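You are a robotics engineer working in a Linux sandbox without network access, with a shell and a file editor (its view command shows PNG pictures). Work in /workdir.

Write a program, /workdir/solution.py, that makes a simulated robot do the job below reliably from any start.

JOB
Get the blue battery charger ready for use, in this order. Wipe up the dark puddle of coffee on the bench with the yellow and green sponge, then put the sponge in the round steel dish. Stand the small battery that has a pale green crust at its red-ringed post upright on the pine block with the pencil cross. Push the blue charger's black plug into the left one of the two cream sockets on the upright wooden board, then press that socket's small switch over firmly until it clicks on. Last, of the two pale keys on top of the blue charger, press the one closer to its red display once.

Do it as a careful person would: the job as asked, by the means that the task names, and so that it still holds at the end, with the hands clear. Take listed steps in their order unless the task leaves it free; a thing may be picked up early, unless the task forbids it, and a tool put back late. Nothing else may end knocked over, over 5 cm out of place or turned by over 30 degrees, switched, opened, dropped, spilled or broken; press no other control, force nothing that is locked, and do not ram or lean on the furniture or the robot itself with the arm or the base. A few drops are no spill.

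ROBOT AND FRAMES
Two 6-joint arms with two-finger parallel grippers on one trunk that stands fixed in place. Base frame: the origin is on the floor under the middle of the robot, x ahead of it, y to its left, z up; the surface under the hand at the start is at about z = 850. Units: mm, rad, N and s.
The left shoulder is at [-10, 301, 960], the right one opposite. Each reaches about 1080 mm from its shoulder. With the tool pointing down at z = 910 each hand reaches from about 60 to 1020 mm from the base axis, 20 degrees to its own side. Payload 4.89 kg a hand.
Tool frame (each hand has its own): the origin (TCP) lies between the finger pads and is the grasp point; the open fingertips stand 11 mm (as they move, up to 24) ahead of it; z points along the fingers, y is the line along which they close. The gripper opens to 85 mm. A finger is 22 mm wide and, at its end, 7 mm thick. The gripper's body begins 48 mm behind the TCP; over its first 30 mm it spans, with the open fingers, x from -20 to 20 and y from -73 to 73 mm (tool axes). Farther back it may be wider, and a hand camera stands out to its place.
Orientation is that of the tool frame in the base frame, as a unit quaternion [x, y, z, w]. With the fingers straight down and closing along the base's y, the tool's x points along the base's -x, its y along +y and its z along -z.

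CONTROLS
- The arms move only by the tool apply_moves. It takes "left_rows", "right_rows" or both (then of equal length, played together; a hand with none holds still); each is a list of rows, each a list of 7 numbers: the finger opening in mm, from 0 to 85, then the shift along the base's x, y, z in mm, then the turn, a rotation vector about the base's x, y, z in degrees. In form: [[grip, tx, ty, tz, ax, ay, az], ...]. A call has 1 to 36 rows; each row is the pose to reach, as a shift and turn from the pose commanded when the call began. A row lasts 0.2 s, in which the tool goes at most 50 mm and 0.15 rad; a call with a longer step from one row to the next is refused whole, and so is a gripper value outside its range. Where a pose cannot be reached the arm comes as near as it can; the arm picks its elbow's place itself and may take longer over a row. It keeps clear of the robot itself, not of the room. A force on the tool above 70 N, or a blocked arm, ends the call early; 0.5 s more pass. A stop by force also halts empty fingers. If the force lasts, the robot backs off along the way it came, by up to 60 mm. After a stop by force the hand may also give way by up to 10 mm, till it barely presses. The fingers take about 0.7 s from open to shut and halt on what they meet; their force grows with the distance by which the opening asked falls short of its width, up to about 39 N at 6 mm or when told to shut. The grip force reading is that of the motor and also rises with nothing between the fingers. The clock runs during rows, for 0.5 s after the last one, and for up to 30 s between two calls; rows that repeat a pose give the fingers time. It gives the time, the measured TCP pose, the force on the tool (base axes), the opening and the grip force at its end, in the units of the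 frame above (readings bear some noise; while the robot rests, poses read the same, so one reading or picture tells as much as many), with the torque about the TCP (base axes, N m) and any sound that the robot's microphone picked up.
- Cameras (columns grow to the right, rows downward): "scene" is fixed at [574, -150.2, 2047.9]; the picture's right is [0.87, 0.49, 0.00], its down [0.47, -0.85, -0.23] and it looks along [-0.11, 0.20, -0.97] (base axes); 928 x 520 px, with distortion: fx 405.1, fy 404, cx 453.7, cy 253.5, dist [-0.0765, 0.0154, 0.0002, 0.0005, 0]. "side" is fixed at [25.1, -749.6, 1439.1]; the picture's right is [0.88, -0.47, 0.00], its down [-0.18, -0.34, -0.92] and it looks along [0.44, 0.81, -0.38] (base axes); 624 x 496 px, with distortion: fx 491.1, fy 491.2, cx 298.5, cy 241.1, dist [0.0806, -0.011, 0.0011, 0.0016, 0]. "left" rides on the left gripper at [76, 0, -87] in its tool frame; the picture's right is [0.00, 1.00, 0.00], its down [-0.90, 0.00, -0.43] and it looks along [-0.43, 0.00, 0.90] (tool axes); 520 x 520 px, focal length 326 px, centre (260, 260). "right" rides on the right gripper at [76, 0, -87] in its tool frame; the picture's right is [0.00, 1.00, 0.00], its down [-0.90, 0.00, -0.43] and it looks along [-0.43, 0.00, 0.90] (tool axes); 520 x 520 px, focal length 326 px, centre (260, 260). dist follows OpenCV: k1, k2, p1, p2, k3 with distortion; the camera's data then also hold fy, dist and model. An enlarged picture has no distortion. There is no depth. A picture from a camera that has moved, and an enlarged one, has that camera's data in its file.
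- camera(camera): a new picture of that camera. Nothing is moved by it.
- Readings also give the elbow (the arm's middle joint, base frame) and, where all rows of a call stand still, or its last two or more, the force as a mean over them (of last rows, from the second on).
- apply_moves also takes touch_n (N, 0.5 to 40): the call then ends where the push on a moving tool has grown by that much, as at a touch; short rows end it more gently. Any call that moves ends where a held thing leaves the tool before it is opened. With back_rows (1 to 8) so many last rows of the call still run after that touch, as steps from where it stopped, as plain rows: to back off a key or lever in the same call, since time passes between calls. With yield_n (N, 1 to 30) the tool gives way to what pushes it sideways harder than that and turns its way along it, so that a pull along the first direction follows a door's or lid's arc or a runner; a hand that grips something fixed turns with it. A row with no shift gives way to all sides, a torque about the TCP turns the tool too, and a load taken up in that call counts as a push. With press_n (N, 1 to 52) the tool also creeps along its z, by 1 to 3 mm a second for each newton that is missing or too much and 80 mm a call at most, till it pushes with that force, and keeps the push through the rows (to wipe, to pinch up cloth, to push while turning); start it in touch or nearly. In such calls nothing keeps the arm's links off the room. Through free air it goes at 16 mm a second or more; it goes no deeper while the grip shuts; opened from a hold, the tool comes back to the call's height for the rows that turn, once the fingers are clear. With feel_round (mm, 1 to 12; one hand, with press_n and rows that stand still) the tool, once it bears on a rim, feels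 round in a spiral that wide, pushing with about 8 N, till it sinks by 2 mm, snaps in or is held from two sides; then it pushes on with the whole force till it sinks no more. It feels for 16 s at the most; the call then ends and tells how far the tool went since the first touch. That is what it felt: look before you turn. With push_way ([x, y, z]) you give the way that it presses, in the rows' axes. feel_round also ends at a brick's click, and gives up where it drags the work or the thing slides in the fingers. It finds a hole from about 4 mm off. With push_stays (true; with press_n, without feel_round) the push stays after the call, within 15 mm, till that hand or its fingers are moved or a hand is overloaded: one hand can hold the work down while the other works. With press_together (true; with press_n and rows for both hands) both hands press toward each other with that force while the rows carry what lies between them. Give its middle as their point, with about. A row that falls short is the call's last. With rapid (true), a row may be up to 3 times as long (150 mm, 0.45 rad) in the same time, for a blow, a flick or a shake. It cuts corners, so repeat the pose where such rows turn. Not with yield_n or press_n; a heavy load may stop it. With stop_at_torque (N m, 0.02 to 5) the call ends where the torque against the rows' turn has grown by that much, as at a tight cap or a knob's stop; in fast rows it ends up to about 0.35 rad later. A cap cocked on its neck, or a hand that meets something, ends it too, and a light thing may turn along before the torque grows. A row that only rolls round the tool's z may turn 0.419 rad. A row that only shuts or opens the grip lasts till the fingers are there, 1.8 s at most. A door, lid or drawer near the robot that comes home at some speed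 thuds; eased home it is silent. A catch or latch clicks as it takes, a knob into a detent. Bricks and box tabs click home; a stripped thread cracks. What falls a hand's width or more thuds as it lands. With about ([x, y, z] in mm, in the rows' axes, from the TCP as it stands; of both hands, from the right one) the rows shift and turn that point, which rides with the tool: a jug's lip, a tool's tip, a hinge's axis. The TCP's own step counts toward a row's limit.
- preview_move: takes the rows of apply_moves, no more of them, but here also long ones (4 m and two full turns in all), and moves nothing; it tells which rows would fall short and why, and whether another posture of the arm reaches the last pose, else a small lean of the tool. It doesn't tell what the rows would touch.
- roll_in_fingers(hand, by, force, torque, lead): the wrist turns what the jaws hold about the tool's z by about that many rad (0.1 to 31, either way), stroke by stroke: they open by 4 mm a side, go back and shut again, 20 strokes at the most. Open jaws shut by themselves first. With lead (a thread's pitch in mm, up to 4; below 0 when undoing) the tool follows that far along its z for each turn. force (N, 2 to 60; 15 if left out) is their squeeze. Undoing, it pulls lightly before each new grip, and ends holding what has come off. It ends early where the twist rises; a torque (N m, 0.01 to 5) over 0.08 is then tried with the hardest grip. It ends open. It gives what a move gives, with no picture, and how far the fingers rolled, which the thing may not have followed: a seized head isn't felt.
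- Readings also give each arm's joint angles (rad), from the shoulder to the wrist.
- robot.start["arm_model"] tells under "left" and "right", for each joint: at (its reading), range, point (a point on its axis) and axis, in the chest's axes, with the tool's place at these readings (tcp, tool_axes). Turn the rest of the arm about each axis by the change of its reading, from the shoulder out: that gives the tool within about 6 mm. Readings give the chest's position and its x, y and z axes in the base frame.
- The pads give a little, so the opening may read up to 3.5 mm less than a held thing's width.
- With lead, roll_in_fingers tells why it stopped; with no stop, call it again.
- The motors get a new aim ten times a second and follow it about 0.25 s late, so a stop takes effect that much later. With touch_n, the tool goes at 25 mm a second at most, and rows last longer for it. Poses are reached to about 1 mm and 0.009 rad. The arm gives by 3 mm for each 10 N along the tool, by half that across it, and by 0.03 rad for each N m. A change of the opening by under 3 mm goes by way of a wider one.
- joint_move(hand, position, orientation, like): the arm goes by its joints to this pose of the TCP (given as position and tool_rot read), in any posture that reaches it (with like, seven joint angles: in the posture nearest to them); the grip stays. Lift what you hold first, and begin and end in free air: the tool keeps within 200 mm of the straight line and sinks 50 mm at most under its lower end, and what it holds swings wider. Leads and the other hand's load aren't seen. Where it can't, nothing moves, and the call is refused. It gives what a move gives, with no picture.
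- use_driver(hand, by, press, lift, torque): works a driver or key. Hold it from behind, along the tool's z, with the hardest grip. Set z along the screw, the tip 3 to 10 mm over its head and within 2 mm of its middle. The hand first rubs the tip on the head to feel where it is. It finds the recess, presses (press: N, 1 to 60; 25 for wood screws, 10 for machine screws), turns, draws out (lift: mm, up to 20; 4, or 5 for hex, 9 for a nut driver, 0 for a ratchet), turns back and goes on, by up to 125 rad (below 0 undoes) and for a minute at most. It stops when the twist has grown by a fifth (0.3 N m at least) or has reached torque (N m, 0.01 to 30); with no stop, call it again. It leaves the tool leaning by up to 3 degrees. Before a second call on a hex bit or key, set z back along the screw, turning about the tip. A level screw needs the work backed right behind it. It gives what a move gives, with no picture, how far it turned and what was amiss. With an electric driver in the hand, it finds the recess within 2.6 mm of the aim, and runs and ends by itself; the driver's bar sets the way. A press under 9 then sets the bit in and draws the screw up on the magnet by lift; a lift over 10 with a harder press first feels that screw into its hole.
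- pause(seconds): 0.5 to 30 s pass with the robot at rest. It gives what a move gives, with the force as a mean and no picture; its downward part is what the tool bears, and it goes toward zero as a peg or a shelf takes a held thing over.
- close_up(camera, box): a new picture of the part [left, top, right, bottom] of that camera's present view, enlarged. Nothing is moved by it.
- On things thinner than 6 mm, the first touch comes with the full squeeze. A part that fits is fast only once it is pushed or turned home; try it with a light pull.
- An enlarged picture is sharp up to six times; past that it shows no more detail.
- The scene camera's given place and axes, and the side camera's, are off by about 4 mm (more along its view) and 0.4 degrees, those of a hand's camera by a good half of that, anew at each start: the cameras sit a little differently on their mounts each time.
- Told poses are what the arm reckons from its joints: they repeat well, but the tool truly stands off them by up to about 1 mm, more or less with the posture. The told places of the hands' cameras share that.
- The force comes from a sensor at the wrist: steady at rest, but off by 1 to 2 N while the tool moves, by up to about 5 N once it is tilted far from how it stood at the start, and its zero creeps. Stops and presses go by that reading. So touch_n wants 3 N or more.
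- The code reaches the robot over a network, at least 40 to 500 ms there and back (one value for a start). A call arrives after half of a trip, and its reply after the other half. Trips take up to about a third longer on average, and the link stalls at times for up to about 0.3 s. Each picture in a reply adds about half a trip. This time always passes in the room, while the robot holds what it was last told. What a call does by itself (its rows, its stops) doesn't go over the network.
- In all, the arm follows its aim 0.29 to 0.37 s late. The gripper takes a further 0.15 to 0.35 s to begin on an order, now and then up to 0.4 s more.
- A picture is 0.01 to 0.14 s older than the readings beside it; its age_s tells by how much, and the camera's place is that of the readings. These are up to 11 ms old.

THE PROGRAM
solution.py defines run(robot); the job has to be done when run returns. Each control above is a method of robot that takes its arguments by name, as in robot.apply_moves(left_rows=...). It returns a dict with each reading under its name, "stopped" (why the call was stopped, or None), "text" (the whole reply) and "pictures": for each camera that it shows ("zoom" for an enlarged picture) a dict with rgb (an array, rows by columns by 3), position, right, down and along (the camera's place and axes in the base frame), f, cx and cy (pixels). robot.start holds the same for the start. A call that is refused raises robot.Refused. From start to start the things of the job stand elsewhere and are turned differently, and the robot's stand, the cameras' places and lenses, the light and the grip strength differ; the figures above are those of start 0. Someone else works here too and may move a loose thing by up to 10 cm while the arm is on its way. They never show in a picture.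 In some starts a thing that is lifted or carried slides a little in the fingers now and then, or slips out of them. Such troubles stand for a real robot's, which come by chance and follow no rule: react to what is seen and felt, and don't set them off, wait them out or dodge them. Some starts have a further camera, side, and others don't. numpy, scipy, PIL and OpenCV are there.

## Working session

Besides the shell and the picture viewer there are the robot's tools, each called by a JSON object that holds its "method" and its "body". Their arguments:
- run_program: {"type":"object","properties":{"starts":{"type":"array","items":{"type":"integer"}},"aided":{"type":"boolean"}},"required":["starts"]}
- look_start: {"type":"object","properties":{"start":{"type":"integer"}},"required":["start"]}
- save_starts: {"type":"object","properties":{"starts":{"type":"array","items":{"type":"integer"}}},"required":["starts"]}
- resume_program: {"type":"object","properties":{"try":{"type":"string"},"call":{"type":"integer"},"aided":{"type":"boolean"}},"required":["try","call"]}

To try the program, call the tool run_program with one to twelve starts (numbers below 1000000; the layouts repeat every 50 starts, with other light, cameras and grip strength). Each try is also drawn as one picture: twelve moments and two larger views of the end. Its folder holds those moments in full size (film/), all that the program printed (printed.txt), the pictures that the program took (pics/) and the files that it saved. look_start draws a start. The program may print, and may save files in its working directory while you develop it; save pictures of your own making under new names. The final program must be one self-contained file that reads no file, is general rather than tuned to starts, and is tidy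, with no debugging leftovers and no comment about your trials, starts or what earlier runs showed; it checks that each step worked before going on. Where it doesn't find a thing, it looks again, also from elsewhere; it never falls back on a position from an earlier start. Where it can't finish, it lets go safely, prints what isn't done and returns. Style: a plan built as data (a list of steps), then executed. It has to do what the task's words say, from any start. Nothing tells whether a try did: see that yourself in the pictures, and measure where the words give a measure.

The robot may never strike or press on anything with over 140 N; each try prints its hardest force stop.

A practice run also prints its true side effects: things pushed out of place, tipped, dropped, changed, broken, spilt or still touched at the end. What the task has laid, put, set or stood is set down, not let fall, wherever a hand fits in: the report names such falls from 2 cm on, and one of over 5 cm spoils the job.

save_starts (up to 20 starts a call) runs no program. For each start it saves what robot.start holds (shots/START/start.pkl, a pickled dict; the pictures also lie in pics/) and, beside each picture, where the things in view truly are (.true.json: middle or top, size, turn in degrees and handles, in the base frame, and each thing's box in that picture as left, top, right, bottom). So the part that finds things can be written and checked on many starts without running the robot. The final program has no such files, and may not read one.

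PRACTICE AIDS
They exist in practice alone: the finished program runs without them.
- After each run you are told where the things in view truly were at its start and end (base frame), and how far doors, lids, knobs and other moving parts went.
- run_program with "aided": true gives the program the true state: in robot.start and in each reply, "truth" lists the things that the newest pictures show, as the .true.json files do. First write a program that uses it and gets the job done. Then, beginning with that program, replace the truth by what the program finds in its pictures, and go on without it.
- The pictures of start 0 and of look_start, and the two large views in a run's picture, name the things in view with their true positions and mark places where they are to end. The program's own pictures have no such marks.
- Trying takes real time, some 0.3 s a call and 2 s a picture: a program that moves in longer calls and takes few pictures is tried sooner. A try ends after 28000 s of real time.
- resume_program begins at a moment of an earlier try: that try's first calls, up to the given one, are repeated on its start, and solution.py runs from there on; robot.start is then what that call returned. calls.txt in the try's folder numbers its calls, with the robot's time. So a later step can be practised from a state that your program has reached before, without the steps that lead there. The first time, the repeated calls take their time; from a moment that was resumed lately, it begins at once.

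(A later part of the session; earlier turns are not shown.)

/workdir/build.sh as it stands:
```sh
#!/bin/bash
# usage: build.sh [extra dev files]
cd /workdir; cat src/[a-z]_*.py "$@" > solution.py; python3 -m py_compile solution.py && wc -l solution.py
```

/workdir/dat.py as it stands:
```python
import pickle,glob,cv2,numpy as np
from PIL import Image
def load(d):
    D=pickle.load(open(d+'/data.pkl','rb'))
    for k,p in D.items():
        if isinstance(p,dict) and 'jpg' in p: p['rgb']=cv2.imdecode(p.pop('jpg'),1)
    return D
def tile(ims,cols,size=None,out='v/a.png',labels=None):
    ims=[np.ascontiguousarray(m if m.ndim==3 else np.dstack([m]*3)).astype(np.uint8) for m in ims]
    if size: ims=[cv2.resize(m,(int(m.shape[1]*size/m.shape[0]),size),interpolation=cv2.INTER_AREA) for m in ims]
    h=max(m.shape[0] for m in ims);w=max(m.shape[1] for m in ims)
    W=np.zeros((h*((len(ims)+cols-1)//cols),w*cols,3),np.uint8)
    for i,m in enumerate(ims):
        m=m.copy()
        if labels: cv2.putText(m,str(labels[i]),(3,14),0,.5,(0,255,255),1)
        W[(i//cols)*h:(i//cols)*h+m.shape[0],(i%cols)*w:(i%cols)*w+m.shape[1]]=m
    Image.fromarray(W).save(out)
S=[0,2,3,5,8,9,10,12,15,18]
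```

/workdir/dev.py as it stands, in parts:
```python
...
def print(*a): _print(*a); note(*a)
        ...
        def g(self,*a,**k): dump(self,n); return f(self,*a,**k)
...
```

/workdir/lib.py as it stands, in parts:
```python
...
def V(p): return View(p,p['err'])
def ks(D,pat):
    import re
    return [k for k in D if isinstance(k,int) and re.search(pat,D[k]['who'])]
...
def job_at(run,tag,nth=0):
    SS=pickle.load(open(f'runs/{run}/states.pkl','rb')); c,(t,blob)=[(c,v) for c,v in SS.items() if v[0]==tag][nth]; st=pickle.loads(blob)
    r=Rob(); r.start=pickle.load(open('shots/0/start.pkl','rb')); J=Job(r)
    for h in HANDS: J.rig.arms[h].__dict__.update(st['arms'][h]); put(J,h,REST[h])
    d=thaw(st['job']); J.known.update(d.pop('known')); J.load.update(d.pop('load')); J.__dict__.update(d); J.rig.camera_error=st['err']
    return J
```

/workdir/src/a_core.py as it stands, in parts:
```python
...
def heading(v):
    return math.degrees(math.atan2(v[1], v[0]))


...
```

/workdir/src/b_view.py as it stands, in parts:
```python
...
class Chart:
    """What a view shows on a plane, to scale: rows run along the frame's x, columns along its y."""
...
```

```bash
cd /workdir; cat src/i_power* src/z_run*; cat dev.py; cat resume.py; cat lib.py; cat pics.py
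```

```text
# ---------------------------------------------------------------- the plug, the switch and the key

PINS_DOWN = np.diag([1.0, -1.0, -1.0])
PLUG_BALLS = np.array([(0, 0, -12.7, 20), (0, 0, 8, 14), (28, 0, -12.7, 8)], float)
BODY_WIDTH, SLEEVE_WIDTH = 35.5, 11.0
BODY_OPENING, SLEEVE_OPENING = 54.0, 32.0


def body_grasp(lean, spin, flip):
    """Tool pose in the plug's frame: across its round body from behind, leaning away from the sleeve."""
    tips = Pose([4, 0, -2.5 - 11 * math.sin(math.radians(lean))], turn("y", lean) @ turn("z", flip))
    return Pose(R=turn("z", spin)) @ tips.backed(tip_reach(BODY_WIDTH))


def sleeve_grasp(lean, roll, flip):
    """Tool pose in the plug's frame: across the sleeve, leaning toward the lead."""
    along = 20.5 + 8 * math.sin(math.radians(lean)) + 11 * math.cos(math.radians(lean))
    R = turn("x", roll) @ turn("y", -lean) @ turn("z", flip)
    return Pose(PLUG_MIDDLE + [along, 0, 0], R).backed(tip_reach(SLEEVE_WIDTH) - 8)


BODY_GRASPS = [(0.3 * abs(lean - 40) + 0.25 * abs(spin), body_grasp(lean, spin, flip))
               for lean in (40, 33, 48, 55) for spin in (0, 15, -15, 30, -30) for flip in (0, 180)]


def slant_of(pose):
    return angle_between(pose.R[:, 2], -UP)


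def hands_gap(left, right):
    """The gap between both hands at a hand-over, their fingers counting as a little thinner."""
    def balls(pose, opening):
        return placed(pose, np.vstack([finger_balls(opening) - [0, 0, 0, 4], HAND_BALLS]))
    return ball_gap(balls(left, SLEEVE_OPENING), balls(right, BODY_OPENING))


class Job(Chores):
    """The plug, the switch and the key."""

    socket_measured = False
    plug_left_in = False

    def view_along(self, hand, point, way, radius, distance=250.0):
        """An enlarged view of a point, from the free place that looks most nearly along a way."""
        def direction(angles):
            return turn("z", angles[0]) @ turn("y", -angles[1]) @ -UP
        angles = sorted(((azimuth, slant) for azimuth in range(-150, 151, 15) for slant in (10, 23, 36, 48, 60, 72)),
                        key=lambda pair: angle_between(direction(pair), way))
        poses = (camera_pose(point, *pair, distance + further) for pair in angles for further in (0, 70))
        self.room.travel_to_any(hand, (pose for pose in poses if self.room.in_sight(pose, point, ("plug", "sockets"))), 22.0)
        return close_picture(self.rig, hand, point, radius)

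    def measure_socket(self):
        """Finds the left socket's slots from two places, and makes sure that its neighbour is on its right."""
        for distance in (210, 260, 320):
            rough, views = self.known["sockets"], [[], []]
            for side in (55, -55):
                pose = camera_pose(rough.p + [0, side, -10], 0, 72, distance)
                self.make_way("right", pose)
                self.room.travel("right", pose)
                views[0].append(close_picture(self.rig, "right", rough.p, 55))
                views[1].append(picture(self.rig, "right"))
            slots = [find_slots(view, rough) for view in views[0]]
            pair = find_sockets(views[1][1], (rough.p, 130))
            if pair and all(point is not None for point in slots):
                point, miss = crossing(views[0], slots)
                if miss < 1.5 and np.linalg.norm(point - pair[1].p) < 40:
                    self.known["sockets"], self.socket_measured = Pose(point, FACING), True
                    return
            self.search(["sockets"])
        raise Trouble("could not make out the socket's slots")

    def measure_lying_plug(self):
        """The full pose of the plug on the bench."""
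        for _ in range(4):
            if "plug" not in self.known:
                self.search(["plug"])
            last = self.known.pop("plug").p
            self.room.travel_to_any("right", hovering([*last[:2], BENCH], 270))
            found = self.likeliest_plug(self.look("right"), (last, 190))
            if found is None:
                continue
            self.known["plug"], near = found[1], found[1].p + 9 * UP
            views = [self.view_along("right", near, way, 62) for way in (vec(0.3, 1, -1), vec(1, 0, -1.2), vec(0.3, -1, -1))]
            plug, score = PlugFit(views).best(plug_guesses(views, near))
            if score > 0.56:
                self.known["plug"] = plug
                return plug
            self.no_plug_at.append(near)
        self.no_plug_at = []
        raise Trouble("could not make out how the plug lies")

    def measure_held_plug(self, hand):
        """Measures how the plug sits in a hand, with that hand's camera and two views from the other's."""
        name, inside, width = self.held[hand]
        tool = self.rig.pose(hand)
        plug = tool @ inside
        middle = plug(vec(4, 0, -6))
        if hand == "right":
            ways = [vec(0.45, -1, -0.35), vec(-0.1, -1, -0.55)]
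        else:
            ways = [vec(1, 0.15, -0.5), vec(0.1, 1, -0.75)]
        views = [self.view_along(OTHER[hand], middle, way, 48) for way in ways]
        views.append(close_picture(self.rig, hand, middle, 48))
        self.check_hold(hand)
        pivot = tool(vec(0, 0, tip_reach(width) - 8))
        about = Pose(pivot, tool.R)
        guesses = [about @ Pose(R=turn("y", angle)) @ about.inv() @ plug for angle in (0, 12, -12, 25, -25)]
        if hand == "left":
            guesses += [guess @ Pose(PLUG_MIDDLE, turn("x", roll)) @ Pose(-PLUG_MIDDLE)
                        for guess in guesses[:3] for roll in (20, -20, 45, -45)]
        fit = PlugFit(views, finger_parts(tool, width), [2.0, 2.0, 0.4])
        plug, score = fit.best(guesses)
        if score < 0.5:
            plug, score = fit.best([guess.shifted(shift) for guess in guesses[:5] for shift in np.r_[7 * tool.R.T[::2], -7 * tool.R.T[::2]]])
        if score < 0.45:
            raise Trouble(f"could not make out how the plug sits in the {hand} hand")
        inside = tool.inv() @ plug
        self.held[hand], self.load[hand] = (name, inside, width), (name, placed(inside, PLUG_BALLS))
        return plug

    def fits_socket(self, grasp):
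        """Whether a hand that holds the plug like this can bring it home."""
        home = self.known["sockets"] @ grasp
        body = self.room.body("right", home, BODY_OPENING)
        return (body is not None and self.room.things_gap(body[1], ("plug",)) > 6
                and self.room.things_gap(body[0], ("plug",)) > -2
                and self.room.gap("right", self.known["sockets"].backed(80) @ grasp, ("plug", "arm"), BODY_WIDTH) > 10)

    def approach_gap(self, hand, pose, opening, ignore=("plug", "arm")):
        return min(self.room.gap(hand, pose.backed(back), ignore, opening) for back in (0, 35, 75))

    def direct_grasp(self, plug):
        """A grasp of the lying plug with which the right hand can also push it in, or None."""
        options = []
        for cost, grasp in BODY_GRASPS:
            pose = plug @ grasp
            if slant_of(pose) < 58 and self.approach_gap("right", pose, BODY_OPENING) > 10 and self.fits_socket(grasp):
                arm, home = self.rig.arms["right"], self.known["sockets"] @ grasp
                swing = abs(arm.solve(pose)["yaw"] - arm.solve(home)["yaw"])
                if swing < 215:
                    options.append((cost + 0.06 * swing + 0.1 * slant_of(pose), len(options), grasp))
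        return min(options)[2] if options else None

    def lifting_grasp(self, plug):
        """A grasp of the lying plug's sleeve, for the left hand, that leaves room for the right one."""
        partners = [grasp for cost, grasp in BODY_GRASPS if cost < 5 and self.fits_socket(grasp)]
        options = []
        for lean in (40, 30, 20, 10):
            for roll in range(-180, 180, 15):
                for flip in (0, 180):
                    grasp = sleeve_grasp(lean, roll, flip)
                    pose = plug @ grasp
                    if slant_of(pose) < 50:
                        gap = self.approach_gap("left", pose, SLEEVE_OPENING)
                        room = max(hands_gap(grasp, partner) for partner in partners) if gap > 5 else 0
                        meeting = self.meeting(grasp, pose, partners) if room > 9 else None
                        if meeting:
                            options.append((min(gap, 14) + min(room, 14) - 0.1 * slant_of(pose) - 0.05 * meeting[0]
                                            - 0.2 * abs(pose.R[2, 1]) * 57, len(options), grasp))
        if not options:
            raise Trouble("neither hand can get at the plug")
        return max(options)[2]

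    def meeting(self, grasp, now, partners):
        """Where the left hand, which holds the plug by a grasp, can offer it to the right: (cost, its pose), or None."""
        partners = [partner for partner in partners if hands_gap(grasp, partner) > 9][:4]
        arm, options = self.rig.arms["left"], []
        yaw = arm.solve(now)["yaw"]
        for way in range(30, 181, 30):
            for pitch in (-20, 0, 20):
                for roll in range(-100, 101, 20):
                    R = turn("z", way) @ turn("y", pitch) @ turn("x", roll) @ PINS_DOWN
                    for partner in partners:
                        slants = [slant_of(Pose(R=R @ held.R)) for held in (grasp, partner)]
                        if max(slants) < 62:
                            options.append((sum(slants) + max(slants) + 0.3 * abs(way - 100), len(options), R, partner))
        found = []
        for cost, _, R, partner in sorted(options)[:60]:
            for place in ((-85, 235, 25), (-70, 290, 70)):
                plug = Pose(self.known["sockets"].p + place, R)
                left, right = plug @ grasp, plug @ partner
                if (self.room.gap("left", left, ("plug", "arm"), SLEEVE_WIDTH) > 20
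                        and self.approach_gap("right", right, BODY_OPENING) > 20
                        and ball_gap(self.room.body("left", left)[1], self.room.body("right", right)[1]) > 12):
                    found.append((cost + 0.5 * abs(arm.solve(left)["yaw"] - yaw), len(found), left))
                    break
            if len(found) == 4:
                break
        return min(found)[::2] if found else None

    def grasp_plug(self, hand, plug, grasp, opening, widths, blockers=()):
        """Brings the fingers round the plug, with a last look at it on the way, and shuts them."""
        self.room.travel(hand, (plug @ grasp).backed(75), ignore=("plug",))
        fit = PlugFit([close_picture(self.rig, hand, plug(PLUG_MIDDLE), 60)], blockers, [3.0])
        seen, offsets = fit.refine(plug, (4.0, 3.0, 2.0, 1.5, 1.0))
        shift = seen(PLUG_MIDDLE) + offsets[0] @ fit.views[0].axes[:2] - plug(PLUG_MIDDLE)
        shift -= fit.views[0].axes[2] * (shift @ fit.views[0].axes[2])
        if fit.match(seen, offsets)[0] < 0.4 or np.linalg.norm(shift) > 7:
            raise Trouble("the plug is no longer where it was")
        self.known["plug"] = plug = plug.shifted(shift)
        self.rig.set_grip(hand, opening)
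        self.rig.move(hand, (plug @ grasp).backed(38), mm=15)
        if self.rig.feel(hand, plug @ grasp, 6.0) and np.linalg.norm(self.rig.pose(hand).p - (plug @ grasp).p) > 4:
            self.rig.move(hand, (plug @ grasp).backed(75), mm=15)
            raise Trouble("the fingers met something on their way round the plug")
        self.close_on(hand, "plug", 0, widths, PLUG_BALLS)

    def take_plug(self):
        self.park("left")
        plug = self.measure_lying_plug()
        grasp = self.direct_grasp(plug)
        if grasp is not None:
            hand = "right"
            self.grasp_plug(hand, plug, grasp, BODY_OPENING, (31, 39))
        else:
            hand, grasp = "left", self.lifting_grasp(plug)
            self.park("right")
            self.grasp_plug(hand, plug, grasp, SLEEVE_OPENING, (6, 16))
        self.rise(hand, 135, pace=14.0)
        self.check_hold(hand)

    def hand_over(self):
        partners = [grasp for cost, grasp in sorted(BODY_GRASPS, key=lambda pair: pair[0]) if self.fits_socket(grasp)]
        for _ in range(3):
            meeting = self.meeting(self.held["left"][1].inv(), self.rig.pose("left"), partners)
            if meeting is None:
                break
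            self.make_way("left", meeting[1])
            self.room.travel("left", meeting[1], mm=20, degrees=5)
            plug = self.measure_held_plug("left")
            left = self.rig.pose("left")
            for grasp in partners:
                pose = plug @ grasp
                if (hands_gap(left, pose) > 6 and self.approach_gap("right", pose, BODY_OPENING) > 12
                        and ball_gap(self.room.body("left", left)[1], self.room.body("right", pose)[1]) > 10):
                    self.grasp_plug("right", plug, grasp, BODY_OPENING, (31, 39), finger_parts(left, self.rig.opening("left")))
                    return
        raise Trouble("the hands cannot meet at the plug")

    def insert_plug(self):
        socket = self.known["sockets"]
        for _ in range(3):
            before = self.held["right"][1]
            stage = socket.backed(80) @ before.inv()
            self.make_way("right", stage)
            self.room.travel("right", stage, mm=20, degrees=5)
            self.measure_held_plug("right")
            if before.angle_to(self.held["right"][1]) < 7:
                break
        grasp = self.held["right"][1].inv()
        self.rig.move("right", socket.backed(45) @ grasp, mm=12, degrees=3)
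        self.rig.move("right", socket.backed(PIN_LENGTH + 3) @ grasp, mm=8)
        self.rig.play("right", [self.rig.pose("right")] * 3, press_n=30.0, push_way=[1, 0, 0], feel_round=4.0)
        self.check_hold("right")
        short = -socket.inv()((self.rig.pose("right") @ self.held["right"][1]).p)[2]
        if short > 8:
            self.rig.move("right", socket.backed(80) @ grasp, mm=10)
            raise Trouble("the pins did not find the slots")
        self.release("right", BODY_OPENING)
        self.plug_left_in = True
        self.rig.move("right", self.rig.pose("right").backed(70), mm=12)

    def plug_in(self):
        if not self.socket_measured:
            self.measure_socket()
        if not self.held and not self.plug_left_in:
            self.take_plug()
        if "left" in self.held:
            if "right" not in self.held:
                self.hand_over()
            self.release("left", SLEEVE_OPENING)
            self.rig.move("left", self.rig.pose("left").backed(90), mm=15)
            self.rig.set_grip("left", OPEN)
            self.park("left")
        if "right" in self.held:
            self.insert_plug()

    def switch_on(self):
        socket = self.known["sockets"]
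        R = turn("y", -25) @ DOWN

        def tips_at(across, back=0.0):
            return Pose(socket(LEVER_PIVOT + [9, across, -19]), R).backed(tip_reach(0) + back)
        self.park("left")
        self.room.travel("right", tips_at(30, 70))
        self.rig.set_grip("right", 0)
        close_picture(self.rig, "right", socket(LEVER_PIVOT), 60)
        self.rig.move("right", tips_at(30), mm=12)
        self.rig.feel("right", tips_at(-6), 25.0, mm=3.0)
        self.rig.move("right", tips_at(22), mm=10)
        self.rig.move("right", tips_at(22, 70), mm=20)
        self.rig.set_grip("right", OPEN)
        close_picture(self.rig, "right", socket(LEVER_PIVOT), 60)

    def press_key(self):
        self.park("right")
        display = self.known["charger"].p
        self.room.travel_to_any("left", hovering(display + [10, -30, 0], 130))
        keys = find_keys(close_picture(self.rig, "left", display, 120), display)
        if keys is None:
            raise Trouble("could not make out the two keys")
        yaw = wrap(heading(keys[0] - keys[1]) - 90, 180)
        top = pointing_down(keys[0], yaw).backed(tip_reach(0))
        self.room.travel("left", top.backed(60))
        self.rig.set_grip("left", 0)
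        self.rig.move("left", top.backed(9), mm=12)
        poses = [top.backed(back) for back in np.arange(7.5, -9, -1.5)] + [top.backed(0), top.backed(12), top.backed(25)]
        self.rig.play("left", poses, touch_n=7.0, back_rows=3)
        self.rig.move("left", top.backed(110), mm=25)
        self.rig.set_grip("left", OPEN)
        close_picture(self.rig, "left", display, 120)


# ---------------------------------------------------------------- the plan

PLAN = [
    {"what": "find the things on the bench", "do": "look_round", "tries": 2},
    {"what": "wipe up the coffee", "do": "wipe_up_coffee", "tries": 5},
    {"what": "put the sponge in the dish", "do": "stow_sponge", "tries": 5},
    {"what": "stand the battery on the block", "do": "stand_battery", "tries": 6},
    {"what": "push the plug into the left socket", "do": "plug_in", "tries": 8},
    {"what": "switch the socket on", "do": "switch_on", "tries": 3},
    {"what": "press the key nearer the display", "do": "press_key", "tries": 3},
    {"what": "take the hands clear", "do": "clear_hands", "tries": 2},
]


def attempt(job, step):
    """Carries out one step of the plan, afresh after each trouble; tells whether it worked."""
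    for count in range(step["tries"]):
        try:
            if count:
                job.recover()
            getattr(job, step["do"])()
            return True
        except (Trouble, job.rig.robot.Refused) as trouble:
            print(f"Trying to {step['what']}: {trouble}.")
    return False


def run(robot):
    job = Job(robot)
    for index, step in enumerate(PLAN):
        if not attempt(job, step):
            attempt(job, {"what": "let go safely", "do": "let_go", "tries": 2})
            print("Not done: " + "; ".join(later["what"] for later in PLAN[index:]) + ".")
            return
    print("The job is done.")


import pickle, time, sys, traceback, base64
CALLS=[0]; NPIC=[0]; REC={}; VERBOSE=True
_call=Rig.call
def call(self,name,**k):
    r=_call(self,name,**k); CALLS[0]+=1
    who=' < '.join(f.name for f in traceback.extract_stack()[-2:1:-1] if f.name not in('call','play','attempt','run','<module>','_attempt','<listcomp>'))[:70]
    if r.get('pictures'):
        cam=list(r['pictures'])[0]; p=dict(r['pictures'][cam]); p['jpg']=cv2.imencode('.png',p.pop('rgb'))[1]
        p['cam']=k['camera']; p['err']=self.camera_error.get(k['camera']); p['who']=who
        p['tool']={h:(self.pose(h).p,self.pose(h).R,self.opening(h)) for h in HANDS}; p['truth']=r.get('truth'); REC[CALLS[0]]=p
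        LOG.write(f"{CALLS[0]} pic {k['camera']} {who}\n")
    else:
        h='left' if 'left_rows' in k else 'right'
        ex={a:b for a,b in r.items() if not a.startswith(('left','right','chest')) and a not in('t','text','stopped','truth','pictures') and b}
        opt={a:b for a,b in k.items() if not a.endswith('_rows') or a=='back_rows'}
        LOG.write(f"{CALLS[0]} t{r['t']} {h[0]} {r[h+'_position']} F{r[h+'_contact_force']} o{r[h+'_opening']}/{r[h+'_finger_force']} {opt or ''} {who} {'STOP '+r['stopped'][:110] if r['stopped'] else ''} {str(ex)[:300] if ex else ''}\n")
        if 'feel_round' in k or 'back_rows' in k or k.get('touch_n',0)>20: LOG.write('   TEXT '+' | '.join(l for l in r['text'].split('\n') if not l.startswith(('left','right','chest')))[:900]+'\n')
    LOG.flush()
    return r
Rig.call=call
def note(*a): LOG.write('   # '+' '.join(str(np.round(x,2)) if isinstance(x,(float,np.ndarray,np.floating)) else str(x) for x in a)+'\n'); LOG.flush()
_best=PlugFit.best
def best(self,g,keep=4):
    p,s=_best(self,g,keep); note('fit',float(s),self.match(p,self.offsets),p.p,'z',p.R[:,2],'x',p.R[:,0],'vs first guess',p.angle_to(g[0]),p.p-g[0].p,'off',np.abs(self.offsets).max(1))
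    REC['fit%d'%CALLS[0]]={'p':p.p,'R':p.R,'off':self.offsets,'blk':self.blockers,'at':[v.at for v in self.views]}
    return p,s
PlugFit.best=best
_print=print
def print(*a): _print(*a); note(*a)
_attempt=attempt
def freeze(o):
    if isinstance(o,Pose): return ('POSE',o.p,o.R)
    if isinstance(o,dict): return {k:freeze(v) for k,v in o.items()}
    if isinstance(o,(list,tuple)): return type(o)(freeze(v) for v in o)
    return o
def thaw(o):
    if isinstance(o,tuple) and len(o)==3 and isinstance(o[0],str) and o[0]=='POSE': return Pose(o[1],o[2])
    if isinstance(o,dict): return {k:thaw(v) for k,v in o.items()}
    if isinstance(o,(list,tuple)): return type(o)(thaw(v) for v in o)
    return o
STATES={}
def dump(job,tag):
    STATES[CALLS[0]]=(tag,pickle.dumps({'job':freeze({k:v for k,v in job.__dict__.items() if k not in('rig','room')}),'t':job.rig.now['t'],'grip':dict(job.rig.grip),'err':job.rig.camera_error,'arms':{h:a.__dict__ for h,a in job.rig.arms.items()}}))
    pickle.dump(STATES,open('states.pkl','wb')); note('STATE',tag,'call',CALLS[0],'t',job.rig.now['t'])
for _n in('take_plug','hand_over','insert_plug'):
    def _w(f,n):
        def g(self,*a,**k): dump(self,n); return f(self,*a,**k)
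        return g
    setattr(Job,_n,_w(getattr(Job,_n),_n))
def attempt(job,step):
    dump(job,step['do'])
    try: ok=_attempt(job,step)
    finally: pickle.dump(REC,open('data.pkl','wb'))
    if step['do']=='look_round': note({k:v.p.round().tolist() for k,v in job.known.items()},job.rig.camera_error)
    return ok
RESUMES=None
_run=run
def run(robot):
    global LOG, Job
    LOG=open('log.txt','w')
    if RESUMES:
        RESUME=min(RESUMES,key=lambda r:abs(r[3]-robot.start['t']))
        st=pickle.loads(base64.b64decode(RESUME[1])); CALLS[0]=RESUME[2]
        def arm_init(self,start,hand): self.__dict__.update(st['arms'][hand])
        Arm.__init__=arm_init
        init=Job.__init__
        def job_init(self,robot):
            init(self,robot); d=thaw(st['job']); self.known.update(d.pop('known')); self.load.update(d.pop('load')); self.__dict__.update(d)
            self.rig.grip=st['grip']; self.rig.camera_error=st['err']
        Job.__init__=job_init
        names=[s['do'] for s in PLAN]; del PLAN[:names.index(RESUME[0] if RESUME[0] in names else 'plug_in')]
    _run(robot)
# usage: resume.py RUNDIR:TAG[:nth] ... [extra.py] : builds solution.py to resume at those states
import sys,pickle,base64,subprocess,re
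R=[]
for a in sys.argv[1:]:
    if a.endswith('.py'): continue
    run,tag,*n=a.split(':'); S=pickle.load(open(f'runs/{run}/states.pkl','rb')); c,(tag,blob)=[(c,v) for c,v in S.items() if v[0]==tag][int(n[0]) if n else 0]
    t=float(re.search(rf'STATE {tag} call {c} t (\S+)',open(f'runs/{run}/log.txt').read()).group(1))
    R.append((tag,base64.b64encode(blob).decode(),c,t)); print(run,tag,'call',c,t)
open('/tmp/res.py','w').write(f'RESUMES={R!r}\n')
subprocess.run(['./build.sh','dev.py','/tmp/res.py']+[a for a in sys.argv[1:] if a.endswith('.py')])
import glob,time,pickle
exec(''.join(open(f).read() for f in sorted(glob.glob('/workdir/src/*.py'))))
from dat import load,tile,S
def V(p): return View(p,p['err'])
def ks(D,pat):
    import re
    return [k for k in D if isinstance(k,int) and re.search(pat,D[k]['who'])]
def TR(p): return {t['name']:t for t in p['truth']}
def tool(p,h): return Pose(*p['tool'][h][:2])
def thaw(o):
    if isinstance(o,tuple) and len(o)==3 and isinstance(o[0],str) and o[0]=='POSE': return Pose(o[1],o[2])
    if isinstance(o,dict): return {k:thaw(v) for k,v in o.items()}
    if isinstance(o,(list,tuple)): return type(o)(thaw(v) for v in o)
    return o
class Rob: pass
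def put(J,h,P,opening=85.):
    J.rig.now=dict(J.rig.now); J.rig.now[h+'_position']=P.p; J.rig.now[h+'_tool_rot']=Rotation.from_matrix(P.R).as_quat(); J.rig.now[h+'_opening']=opening
def job_at(run,tag,nth=0):
    SS=pickle.load(open(f'runs/{run}/states.pkl','rb')); c,(t,blob)=[(c,v) for c,v in SS.items() if v[0]==tag][nth]; st=pickle.loads(blob)
    r=Rob(); r.start=pickle.load(open('shots/0/start.pkl','rb')); J=Job(r)
    for h in HANDS: J.rig.arms[h].__dict__.update(st['arms'][h]); put(J,h,REST[h])
    d=thaw(st['job']); J.known.update(d.pop('known')); J.load.update(d.pop('load')); J.__dict__.update(d); J.rig.camera_error=st['err']
    return J
# usage: pics.py RUN cols size (call numbers | regex of who)
import sys,re
from dat import *
D=load('runs/'+sys.argv[1]); ks=[k for k in D if isinstance(k,int)]
sel=[]
for a in sys.argv[4:]: sel+=[int(a)] if a.isdigit() else [k for k in ks if re.search(a,D[k]['who'])]
tile([D[k]['rgb'] for k in sel],int(sys.argv[2]),int(sys.argv[3]),labels=[f"{k} {D[k]['cam']}" for k in sel]); print(sel)
```

```bash
cd /workdir; sed -n '/STATE plug_in/,$p' runs/008_start3/log.txt | cut -c1-330; python3 pics.py 008_start3 2 520 97 103 106 113
```

```text
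   # STATE plug_in call 56 t 157.2
57 t162.5 r [553.4, -147.1, 1036.0] F[-1.2, -1.2, 1.0] o85.3/0.0  move < travel < measure_socket < plug_in  
58 pic right close_picture < measure_socket < plug_in
59 pic right picture < measure_socket < plug_in
60 t166.2 r [552.9, -257.5, 1035.2] F[-1.2, -0.4, 1.4] o85.3/0.1  move < travel < measure_socket < plug_in  
61 pic right close_picture < measure_socket < plug_in
62 pic right picture < measure_socket < plug_in
   # STATE take_plug call 62 t 166.2
   # Trying to push the plug into the left socket: the right hand has no room.
63 t169.6 r [552.8, -257.5, 1035.4] F[-1.1, -0.5, 1.5] o85.3/0.0 {'seconds': 1.0} recover  
64 t171.2 l [360.0, 439.8, 1259.9] F[-0.1, -0.1, -0.2] o85.3/0.1  set_grip < recover  
65 t172.9 r [552.8, -257.5, 1035.4] F[-1.4, -0.7, 1.3] o85.3/0.0  set_grip < recover  
   # STATE take_plug call 65 t 172.9
66 t175.2 l [379.3, 330.0, 1300.1] F[0.0, 0.3, -0.4] o85.3/0.1  move < travel < search < measure_lying_plug < take_plug < g < plug_in  
67 pic left picture < look < search < measure_lying_plug < take_plug < g < plug_in
68 t179.5 r [552.8, 83.9, 1119.9] F[0.5, 0.5, -0.1] o85.3/0.1  move < travel_to_any < measure_lying_plug < take_plug < g < plug_in  
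69 pic right picture < look < measure_lying_plug < take_plug < g < plug_in
70 t184.3 r [533.3, 0.3, 992.5] F[-0.3, -0.9, 0.1] o85.3/0.2  move < travel_to_any < view_along < measure_lying_plug < take_plug < g  
71 pic right close_picture < view_along < measure_lying_plug < take_plug < g < plug
72 t188.8 r [497.2, 79.7, 1006.3] F[0.1, -0.1, -0.2] o85.3/0.0  move < travel_to_any < view_along < measure_lying_plug < take_plug < g  
73 pic right close_picture < view_along < measure_lying_plug < take_plug < g < plug
74 t193.4 r [531.9, 159.3, 992.1] F[0.2, 1.0, -0.1] o85.3/0.1  move < travel_to_any < view_along < measure_lying_plug < take_plug < g  
75 pic right close_picture < view_along < measure_lying_plug < take_plug < g < plug
   # fit 0.76 [0.8  0.75 0.57] [553.1   79.72 868.41] z [ 0.12 -0.14 -0.98] x [ 0.28  0.96 -0.1 ] vs first guess 171.28 [  2.29  -2.14 -24.77] off [0.61 0.48 1.27]
76 t198.4 r [529.5, 45.3, 962.3] F[-0.5, -0.6, 0.1] o85.3/0.0  move < travel < grasp_plug < take_plug < g < plug_in  
77 pic right close_picture < grasp_plug < take_plug < g < plug_in
78 t201.3 r [529.5, 45.4, 962.3] F[-0.6, -0.2, 0.0] o54.1/0.0  set_grip < grasp_plug < take_plug < g < plug_in  
79 t203.6 r [537.2, 59.6, 929.3] F[-1.0, -1.1, 0.8] o54.1/0.1  move < grasp_plug < take_plug < g < plug_in  
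80 t207.0 r [546.4, 74.3, 895.7] F[-0.2, -1.2, 0.0] o54.1/0.1 {'touch_n': 6.0} feel < grasp_plug < take_plug < g < plug_in  
81 t209.1 r [546.4, 74.3, 895.7] F[0.0, -1.2, 0.2] o35.4/27.5  set_grip < close_on < grasp_plug < take_plug < g < plug_in  
82 t212.8 r [546.0, 74.6, 1031.2] F[-0.4, -0.7, -1.7] o34.7/27.8  move < rise < take_plug < g < plug_in  
   # STATE insert_plug call 82 t 212.8
83 t219.6 r [523.8, -200.7, 995.3] F[-1.3, -0.2, 1.7] o34.3/27.6  move < travel < insert_plug < g < plug_in  
84 t223.6 l [450.3, -37.2, 1076.3] F[-0.7, 1.0, 0.7] o85.3/0.0  move < travel_to_any < view_along < measure_held_plug < insert_plug <   
85 pic left close_picture < view_along < measure_held_plug < insert_plug < g < plu
86 t226.9 l [545.1, -96.6, 1078.9] F[0.0, 0.1, 0.1] o85.3/0.1  move < travel_to_any < view_along < measure_held_plug < insert_plug <   
87 pic left close_picture < view_along < measure_held_plug < insert_plug < g < plu
88 pic right close_picture < measure_held_plug < insert_plug < g < plug_in
   # fit 0.76 [0.75 0.82 0.71] [ 556.52 -201.43  984.6 ] z [ 1.   -0.02  0.09] x [ 0.09 -0.02 -1.  ] vs first guess 5.93 [ 5.78 -0.68 -1.7 ] off [2.14 2.17 0.2 ]
89 t230.9 r [554.3, -200.7, 999.6] F[-1.9, -1.1, 1.3] o34.0/28.2  move < insert_plug < g < plug_in  
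90 t233.5 r [578.9, -201.8, 1000.2] F[-2.1, -0.9, 0.9] o34.0/27.9  move < insert_plug < g < plug_in  
91 t240.5 r [602.8, -200.2, 1001.2] F[-5.8, -1.6, 1.8] o34.0/27.7 {'press_n': 30.0, 'push_way': [1, 0, 0], 'feel_round': 4.0} insert_plug < g < plug_in STOP stopped in row 3 (right hand): it sank and bears again, or is held from two sides; the commanded pose is now t {'the right tool went since the first touch': [17.8, 1.2, 1.2]
   TEXT t: 240.5 | the right tool went since the first touch: [17.8, 1.2, 1.2] | heard: snap | stopped in row 3 (right hand): it sank and bears again, or is held from two sides; the commanded pose is now the measured one
92 t242.8 r [603.5, -200.2, 1000.3] F[-1.4, -1.3, 1.3] o54.1/0.0  set_grip < release < insert_plug < g < plug_in  
93 t245.7 r [553.1, -200.9, 1049.0] F[-0.8, -0.6, 0.8] o54.1/0.0  move < insert_plug < g < plug_in  
   # STATE switch_on call 93 t 245.7
94 t250.4 l [359.9, 439.7, 1259.8] F[0.1, -0.6, -0.1] o85.3/0.0  move < travel < park < switch_on  
95 t252.9 r [577.9, -170.9, 1110.3] F[-0.3, 0.0, 0.1] o54.1/0.0  move < travel < switch_on  
96 t255.2 r [577.8, -170.9, 1110.5] F[-0.4, -0.1, 0.2] o0.0/20.3  set_grip < switch_on  
97 pic right close_picture < switch_on
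98 t258.8 r [607.6, -171.2, 1046.3] F[-0.8, 0.2, 0.6] o0.0/19.9  move < switch_on  
99 t262.4 r [606.6, -192.6, 1047.2] F[-0.7, 2.8, -0.1] o0.0/19.7 {'touch_n': 25.0} feel < switch_on STOP stopped in row 14 (right hand): the force on the tool changed by as much as was asked; the commanded pose now  {'heard': 'click', 'stopped in row 14 (right hand)': "the force on the tool changed by as much as was asked; the c
   TEXT t: 262.4 | heard: click | stopped in row 14 (right hand): the force on the tool changed by as much as was asked; the commanded pose now lies on the row's line, as far along as the tool got
100 t264.1 r [608.2, -179.7, 1046.4] F[-0.5, -0.9, 0.2] o0.0/20.3  move < switch_on  
101 t266.6 r [578.4, -179.1, 1109.9] F[-0.4, -0.8, 0.1] o0.0/20.4  move < switch_on  
102 t269.3 r [578.2, -179.0, 1109.9] F[-0.8, -0.7, 0.3] o85.3/0.1  set_grip < switch_on  
103 pic right close_picture < switch_on
   # STATE press_key call 103 t 269.3
104 t273.7 r [340.3, -419.5, 1259.9] F[0.0, 0.8, 0.1] o85.3/0.0  move < travel < park < press_key  
105 t278.2 l [845.2, 328.0, 1071.8] F[-0.1, 0.2, -0.2] o85.3/0.1  move < travel_to_any < press_key  
106 pic left close_picture < press_key
107 t281.9 l [783.1, 325.2, 1026.3] F[0.1, -0.7, -0.1] o85.3/0.0  move < travel < press_key  
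108 t284.6 l [783.2, 325.2, 1026.3] F[0.6, -0.4, 0.0] o0.0/16.1  set_grip < press_key  
109 t287.2 l [782.9, 325.2, 975.4] F[0.1, -0.4, 0.2] o0.0/16.1  move < press_key  
110 t291.7 l [783.0, 324.3, 996.6] F[-0.2, -0.2, -0.3] o0.0/16.1 {'touch_n': 7.0, 'back_rows': 3} press_key  {'heard': 'click'}
   TEXT t: 291.7 | a touch in row 11; it went on from row 12 | heard: click
111 t294.2 l [782.6, 324.2, 1076.1] F[0.5, -0.5, -0.6] o0.0/15.3  move < press_key  
112 t296.9 l [782.7, 324.3, 1076.1] F[0.3, -0.4, -0.1] o85.3/0.1  set_grip < press_key  
113 pic left close_picture < press_key
   # STATE clear_hands call 113 t 296.9
114 t301.7 l [360.2, 439.6, 1259.9] F[0.6, -0.7, -0.1] o85.3/0.0  move < travel < park < clear_hands  
   # The job is done.
[97, 103, 106, 113]
```

View /workdir/v/a.png

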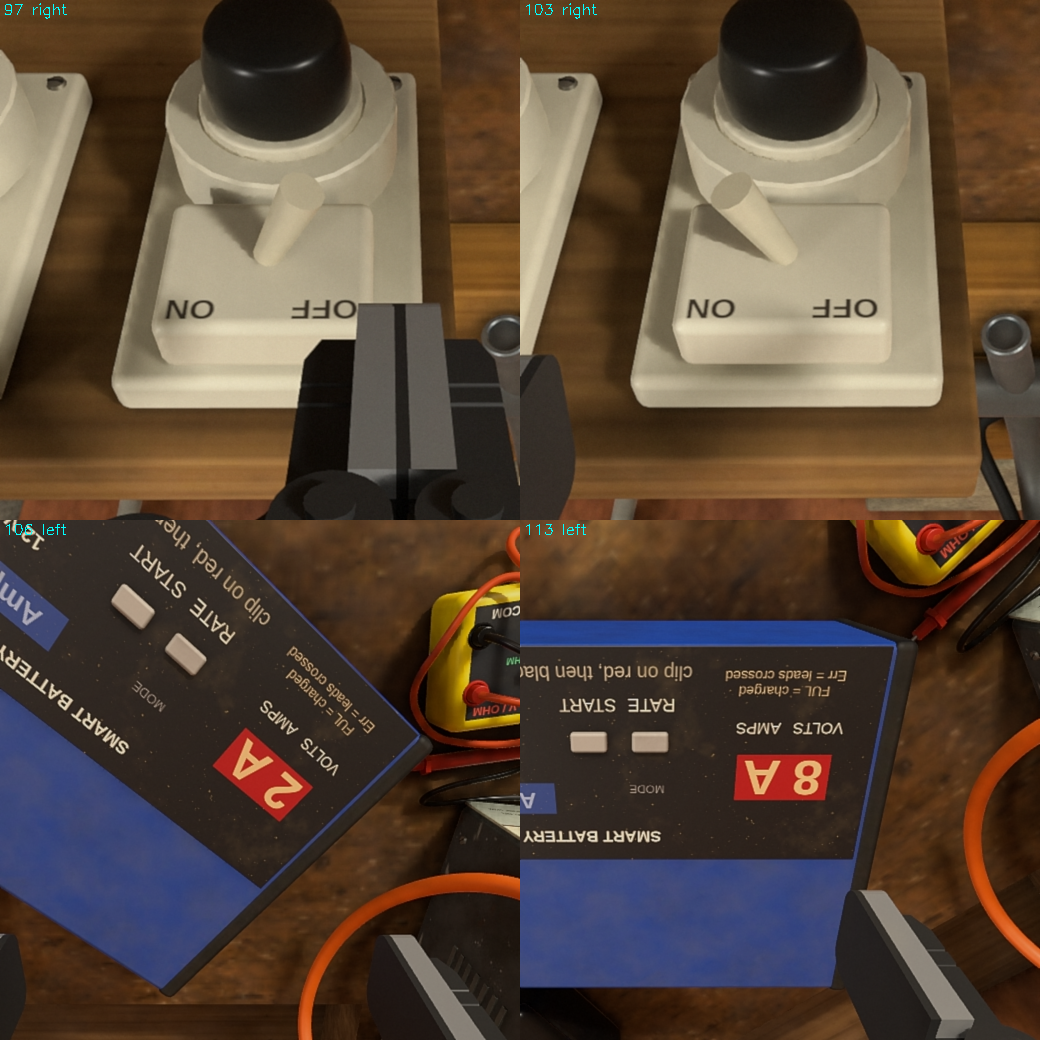

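```bash
cd /workdir
cat dat.py; grep -n "pic" runs/007_start3/log.txt | head -20; grep -n "known\|plug" runs/007_start3/log.txt | head -5 | cut -c1-600; cat > /tmp/t.py <<E
exec(open('lib.py').read())
ims=[]
for run in ('007_start3','007_start2','007_start5','006_start8'):
    D=load('runs/'+run); J=job_at(run,'wipe_up_coffee'); k=ks(D,'search')[0]; v=V(D[k]); c=Chart(v,J.known['charger'],70,0.5); ims.append(c.rgb.astype(np.uint8)); print(J.known['charger'].p,heading(J.known['charger'].R[:,0]), J.known.get('plug') and J.known['plug'].p)
tile(ims,4,280)
E
python3 /tmp/t.py
```

```text
import pickle,glob,cv2,numpy as np
from PIL import Image
def load(d):
    D=pickle.load(open(d+'/data.pkl','rb'))
    for k,p in D.items():
        if isinstance(p,dict) and 'jpg' in p: p['rgb']=cv2.imdecode(p.pop('jpg'),1)
    return D
def tile(ims,cols,size=None,out='v/a.png',labels=None):
    ims=[np.ascontiguousarray(m if m.ndim==3 else np.dstack([m]*3)).astype(np.uint8) for m in ims]
    if size: ims=[cv2.resize(m,(int(m.shape[1]*size/m.shape[0]),size),interpolation=cv2.INTER_AREA) for m in ims]
    h=max(m.shape[0] for m in ims);w=max(m.shape[1] for m in ims)
    W=np.zeros((h*((len(ims)+cols-1)//cols),w*cols,3),np.uint8)
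    for i,m in enumerate(ims):
        m=m.copy()
        if labels: cv2.putText(m,str(labels[i]),(3,14),0,.5,(0,255,255),1)
        W[(i//cols)*h:(i//cols)*h+m.shape[0],(i%cols)*w:(i%cols)*w+m.shape[1]]=m
    Image.fromarray(W).save(out)
S=[0,2,3,5,8,9,10,12,15,18]
3:2 pic left picture < look < search < look_round
5:4 pic right picture < look < search < look_round
6:5 pic right picture < look < look_round
10:7 pic left picture < look < locate < wipe_up_coffee
12:9 pic left picture < look < locate < reach_round < take_sponge < wipe_up_coffee
14:11 pic left picture < look < reach_round < take_sponge < wipe_up_coffee
28:25 pic left picture < look < still_wet < wipe_up_coffee
30:27 pic left picture < look < still_wet < wipe_up_coffee
33:29 pic left picture < look < stow_sponge
38:34 pic left picture < look < stow_sponge
42:37 pic right picture < look < locate < stand_battery
44:39 pic right picture < look < locate < reach_round < take_battery < stand_battery
46:41 pic right picture < look < reach_round < take_battery < stand_battery
54:49 pic left picture < look < stand_battery
56:51 pic left picture < look < search < stand_battery
58:53 pic right picture < look < search < stand_battery
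61:56 pic left picture < look < stand_battery
63:58 pic left picture < look < search < stand_battery
65:60 pic right picture < look < search < stand_battery
7:   # {'charger': [835.0, 359.0, 942.0], 'puddle': [511.0, 200.0, 850.0], 'sponge': [289.0, 414.0, 881.0], 'dish': [452.0, 387.0, 892.0], 'block': [371.0, -24.0, 885.0], 'sockets': [638.0, -202.0, 986.0], 'battery': [497.0, -244.0, 944.0], 'plug': [678.0, 238.0, 867.0]} {'left': array([-0.99104881, -0.31708661,  2.86085064]), 'right': array([-1.97953774, -1.15801209,  1.15642205])}
103:   # Not done: stand the battery on the block; push the plug into the left socket; switch the socket on; press the key nearer the display; take the hands clear.
[835.11737089 358.70892019 942.        ] 85.16606011831665 [677.5 237.5 867. ]
[831.49752475 305.73019802 942.        ] 79.41223332852519 [552.5 -87.5 867. ]
[834.93932039 360.19417476 942.        ] 84.05431443874326 [677.5 242.5 867. ]
[832.89285714 358.83333333 942.        ] 83.59913327683071 [673.5 238.  867. ]
```

View /workdir/v/a.png

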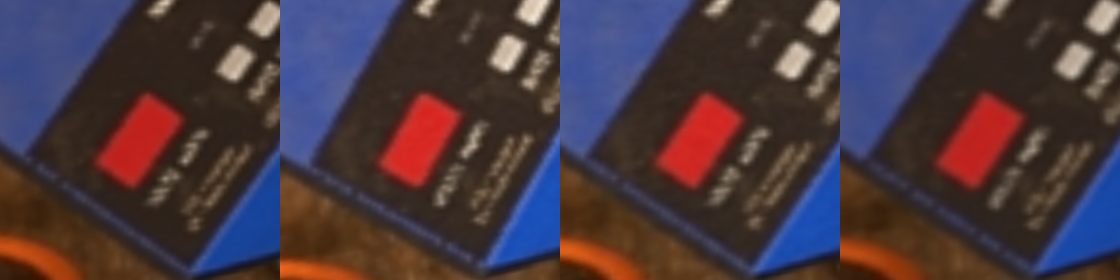

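```bash
cd /workdir; ls shots; python3 - <<E
import json,glob
import numpy as np
for s in range(20):
    T={}
    for f in glob.glob(f'shots/{s}/pics/*.true.json'):
        d=json.load(open(f)); d=d if isinstance(d,list) else d.get('things',d)
        for t in d: T[t['name']]=t
    if s==0:
        for k,t in T.items(): print(k,{a:b for a,b in t.items() if a not in('name','box')})
E
```

```text
0
1
10
11
12
13
14
15
16
17
18
19
2
3
4
5
6
7
8
9
sponge {'centre': [437.0, -55.0, 866.0], 'corners': [[477.0, -91.0, 853.0], [455.0, -4.0, 853.0], [397.0, -19.0, 853.0], [419.0, -106.0, 879.0]], 'top_z': 882.0}
steel parts dish {'centre': [299.0, 405.0, 871.0], 'size': [150.0, 146.0, 42.0], 'yaw': 95.0, 'tilt': 0, 'foot_top_z': [850.0, 892.0]}
gate battery {'centre': [464.0, -241.0, 897.0], 'size': [151.0, 65.0, 94.0], 'yaw': -94.0, 'tilt': 0, 'foot_top_z': [850.0, 944.0]}
marked pine block {'centre': [269.0, -74.0, 867.0], 'size': [200.0, 90.0, 35.0], 'yaw': -105.0, 'tilt': 0, 'foot_top_z': [850.0, 885.0]}
blue charger plug {'centre': [578.0, -167.0, 872.0], 'size': [37.0, 50.0, 42.0], 'yaw': -9.0, 'tilt': 12, 'foot_top_z': [848.0, 897.0]}
inner bench outlet {'centre': [648.0, -300.0, 1003.0], 'size': [72.0, 108.0, 36.0], 'yaw': -90.0, 'tilt': 90, 'foot_top_z': [949.0, 1057.0]}
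inner bench outlet switch {'centre': [625.0, -295.0, 1033.0], 'handles': [[617.0, -292.0, 1033.0]], 'moves': 'turns', 'axis': [0.0, 0.0, 1.0], 'pivot': [636.0, -300.0, 1033.0], 'now': 0.0, 'shut_open': [0.0, 48.0]}
rate key {'centre': [781.0, 224.0, 940.0], 'handles': [[781.0, 224.0, 942.0]], 'moves': 'slides', 'axis': [0.0, 0.0, -1.0], 'now': -0.0, 'shut_open': [0.0, 2.0]}
```

```bash
cd /workdir; python3 - <<E
import json,glob
import numpy as np
for s in range(20):
    T={}
    for f in glob.glob(f'shots/{s}/pics/*.true.json'):
        d=json.load(open(f)); d=d if isinstance(d,list) else d.get('things',d)
        for t in d: T[t['name']]=t
    so=np.array(T['inner bench outlet']['centre']); g=lambda n:(np.array(T[n]['centre'])-so)[:2].astype(int).tolist() if n in T else None
    print(s,so[:2],'plug',g('blue charger plug'),T['blue charger plug']['yaw'],T['blue charger plug']['tilt'],'bat',g('gate battery'),T['gate battery']['yaw'],'blk',g('marked pine block'),'sp',g('sponge'),'dish',g('steel parts dish'))
E
```

```text
0 [ 648. -300.] plug [-70, 133] -9.0 12 bat [-184, 59] -94.0 blk [-379, 226] sp [-211, 245] dish [-349, 705]
1 [ 648. -300.] plug [-149, 201] -163.0 1 bat [-148, 8] -120.0 blk [-314, 215] sp [-356, 388] dish [-251, 547]
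2 [ 648. -250.] plug [-94, 159] 135.0 23 bat [-138, -20] -119.0 blk [-252, 238] sp [-260, 417] dish [-351, 605]
3 [ 648. -200.] plug [-95, 286] 165.0 10 bat [-153, -40] -87.0 blk [-278, 177] sp [-364, 611] dish [-200, 588]
4 [ 698. -250.] plug [-119, 152] 130.0 1 bat [-177, -3] 69.0 blk [-338, 180] sp [-235, 185] dish [-355, 650]
5 [ 648. -200.] plug [-96, 273] -62.0 58 bat [-153, -40] -87.0 blk [-347, 217] sp [-334, 463] dish [-310, 756]
6 [ 648. -250.] plug [-109, 273] 118.0 1 bat [-169, 44] 93.0 blk [-346, 299] sp [-388, 572] dish [-250, 749]
7 [ 648. -200.] plug [-90, 288] 46.0 1 bat [-153, 23] 69.0 blk [-279, 219] sp [-324, 411] dish [-271, 618]
8 [ 648. -200.] plug [-150, 204] 176.0 0 bat [-152, 80] -104.0 blk [-316, 261] sp [-254, 421] dish [-333, 724]
9 [ 648. -300.] plug [-106, 258] 150.0 17 bat [-143, 25] -66.0 blk [-361, 239] sp [-202, 230] dish [-171, 560]
10 [ 648. -300.] plug [-112, 252] -17.0 29 bat [-139, -25] 126.0 blk [-370, 239] sp [-233, 232] dish [-269, 713]
11 [ 698. -250.] plug [-124, 146] -139.0 2 bat [-197, -25] 92.0 blk [-254, 254] sp [-349, 474] dish [-350, 689]
12 [ 698. -300.] plug [-139, 290] -91.0 33 bat [-192, 45] 90.0 blk [-308, 279] sp [-381, 416] dish [-168, 593]
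13 [ 648. -250.] plug [-77, 267] -157.0 1 bat [-176, 17] -78.0 blk [-360, 181] sp [-299, 342] dish [-266, 758]
14 [ 648. -250.] plug [-170, 263] -150.0 4 bat [-174, -19] -103.0 blk [-374, 195] sp [-312, 421] dish [-282, 744]
15 [ 648. -200.] plug [-117, 224] -130.0 64 bat [-192, -1] -88.0 blk [-324, 253] sp [-321, 392] dish [-285, 720]
16 [ 648. -200.] plug [-165, 251] 161.0 0 bat [-175, 29] -113.0 blk [-331, 239] sp [-387, 444] dish [-323, 597]
17 [ 648. -250.] plug [-98, 141] -131.0 0 bat [-153, -53] -166.0 blk [-254, 195] sp [-298, 431] dish [-203, 590]
18 [ 648. -200.] plug [-78, 278] -51.0 56 bat [-155, -16] 49.0 blk [-280, 280] sp [-261, 457] dish [-283, 730]
19 [ 648. -250.] plug [-127, 146] -67.0 1 bat [-153, -40] -87.0 blk [-372, 159] sp [-268, 488] dish [-300, 827]
```

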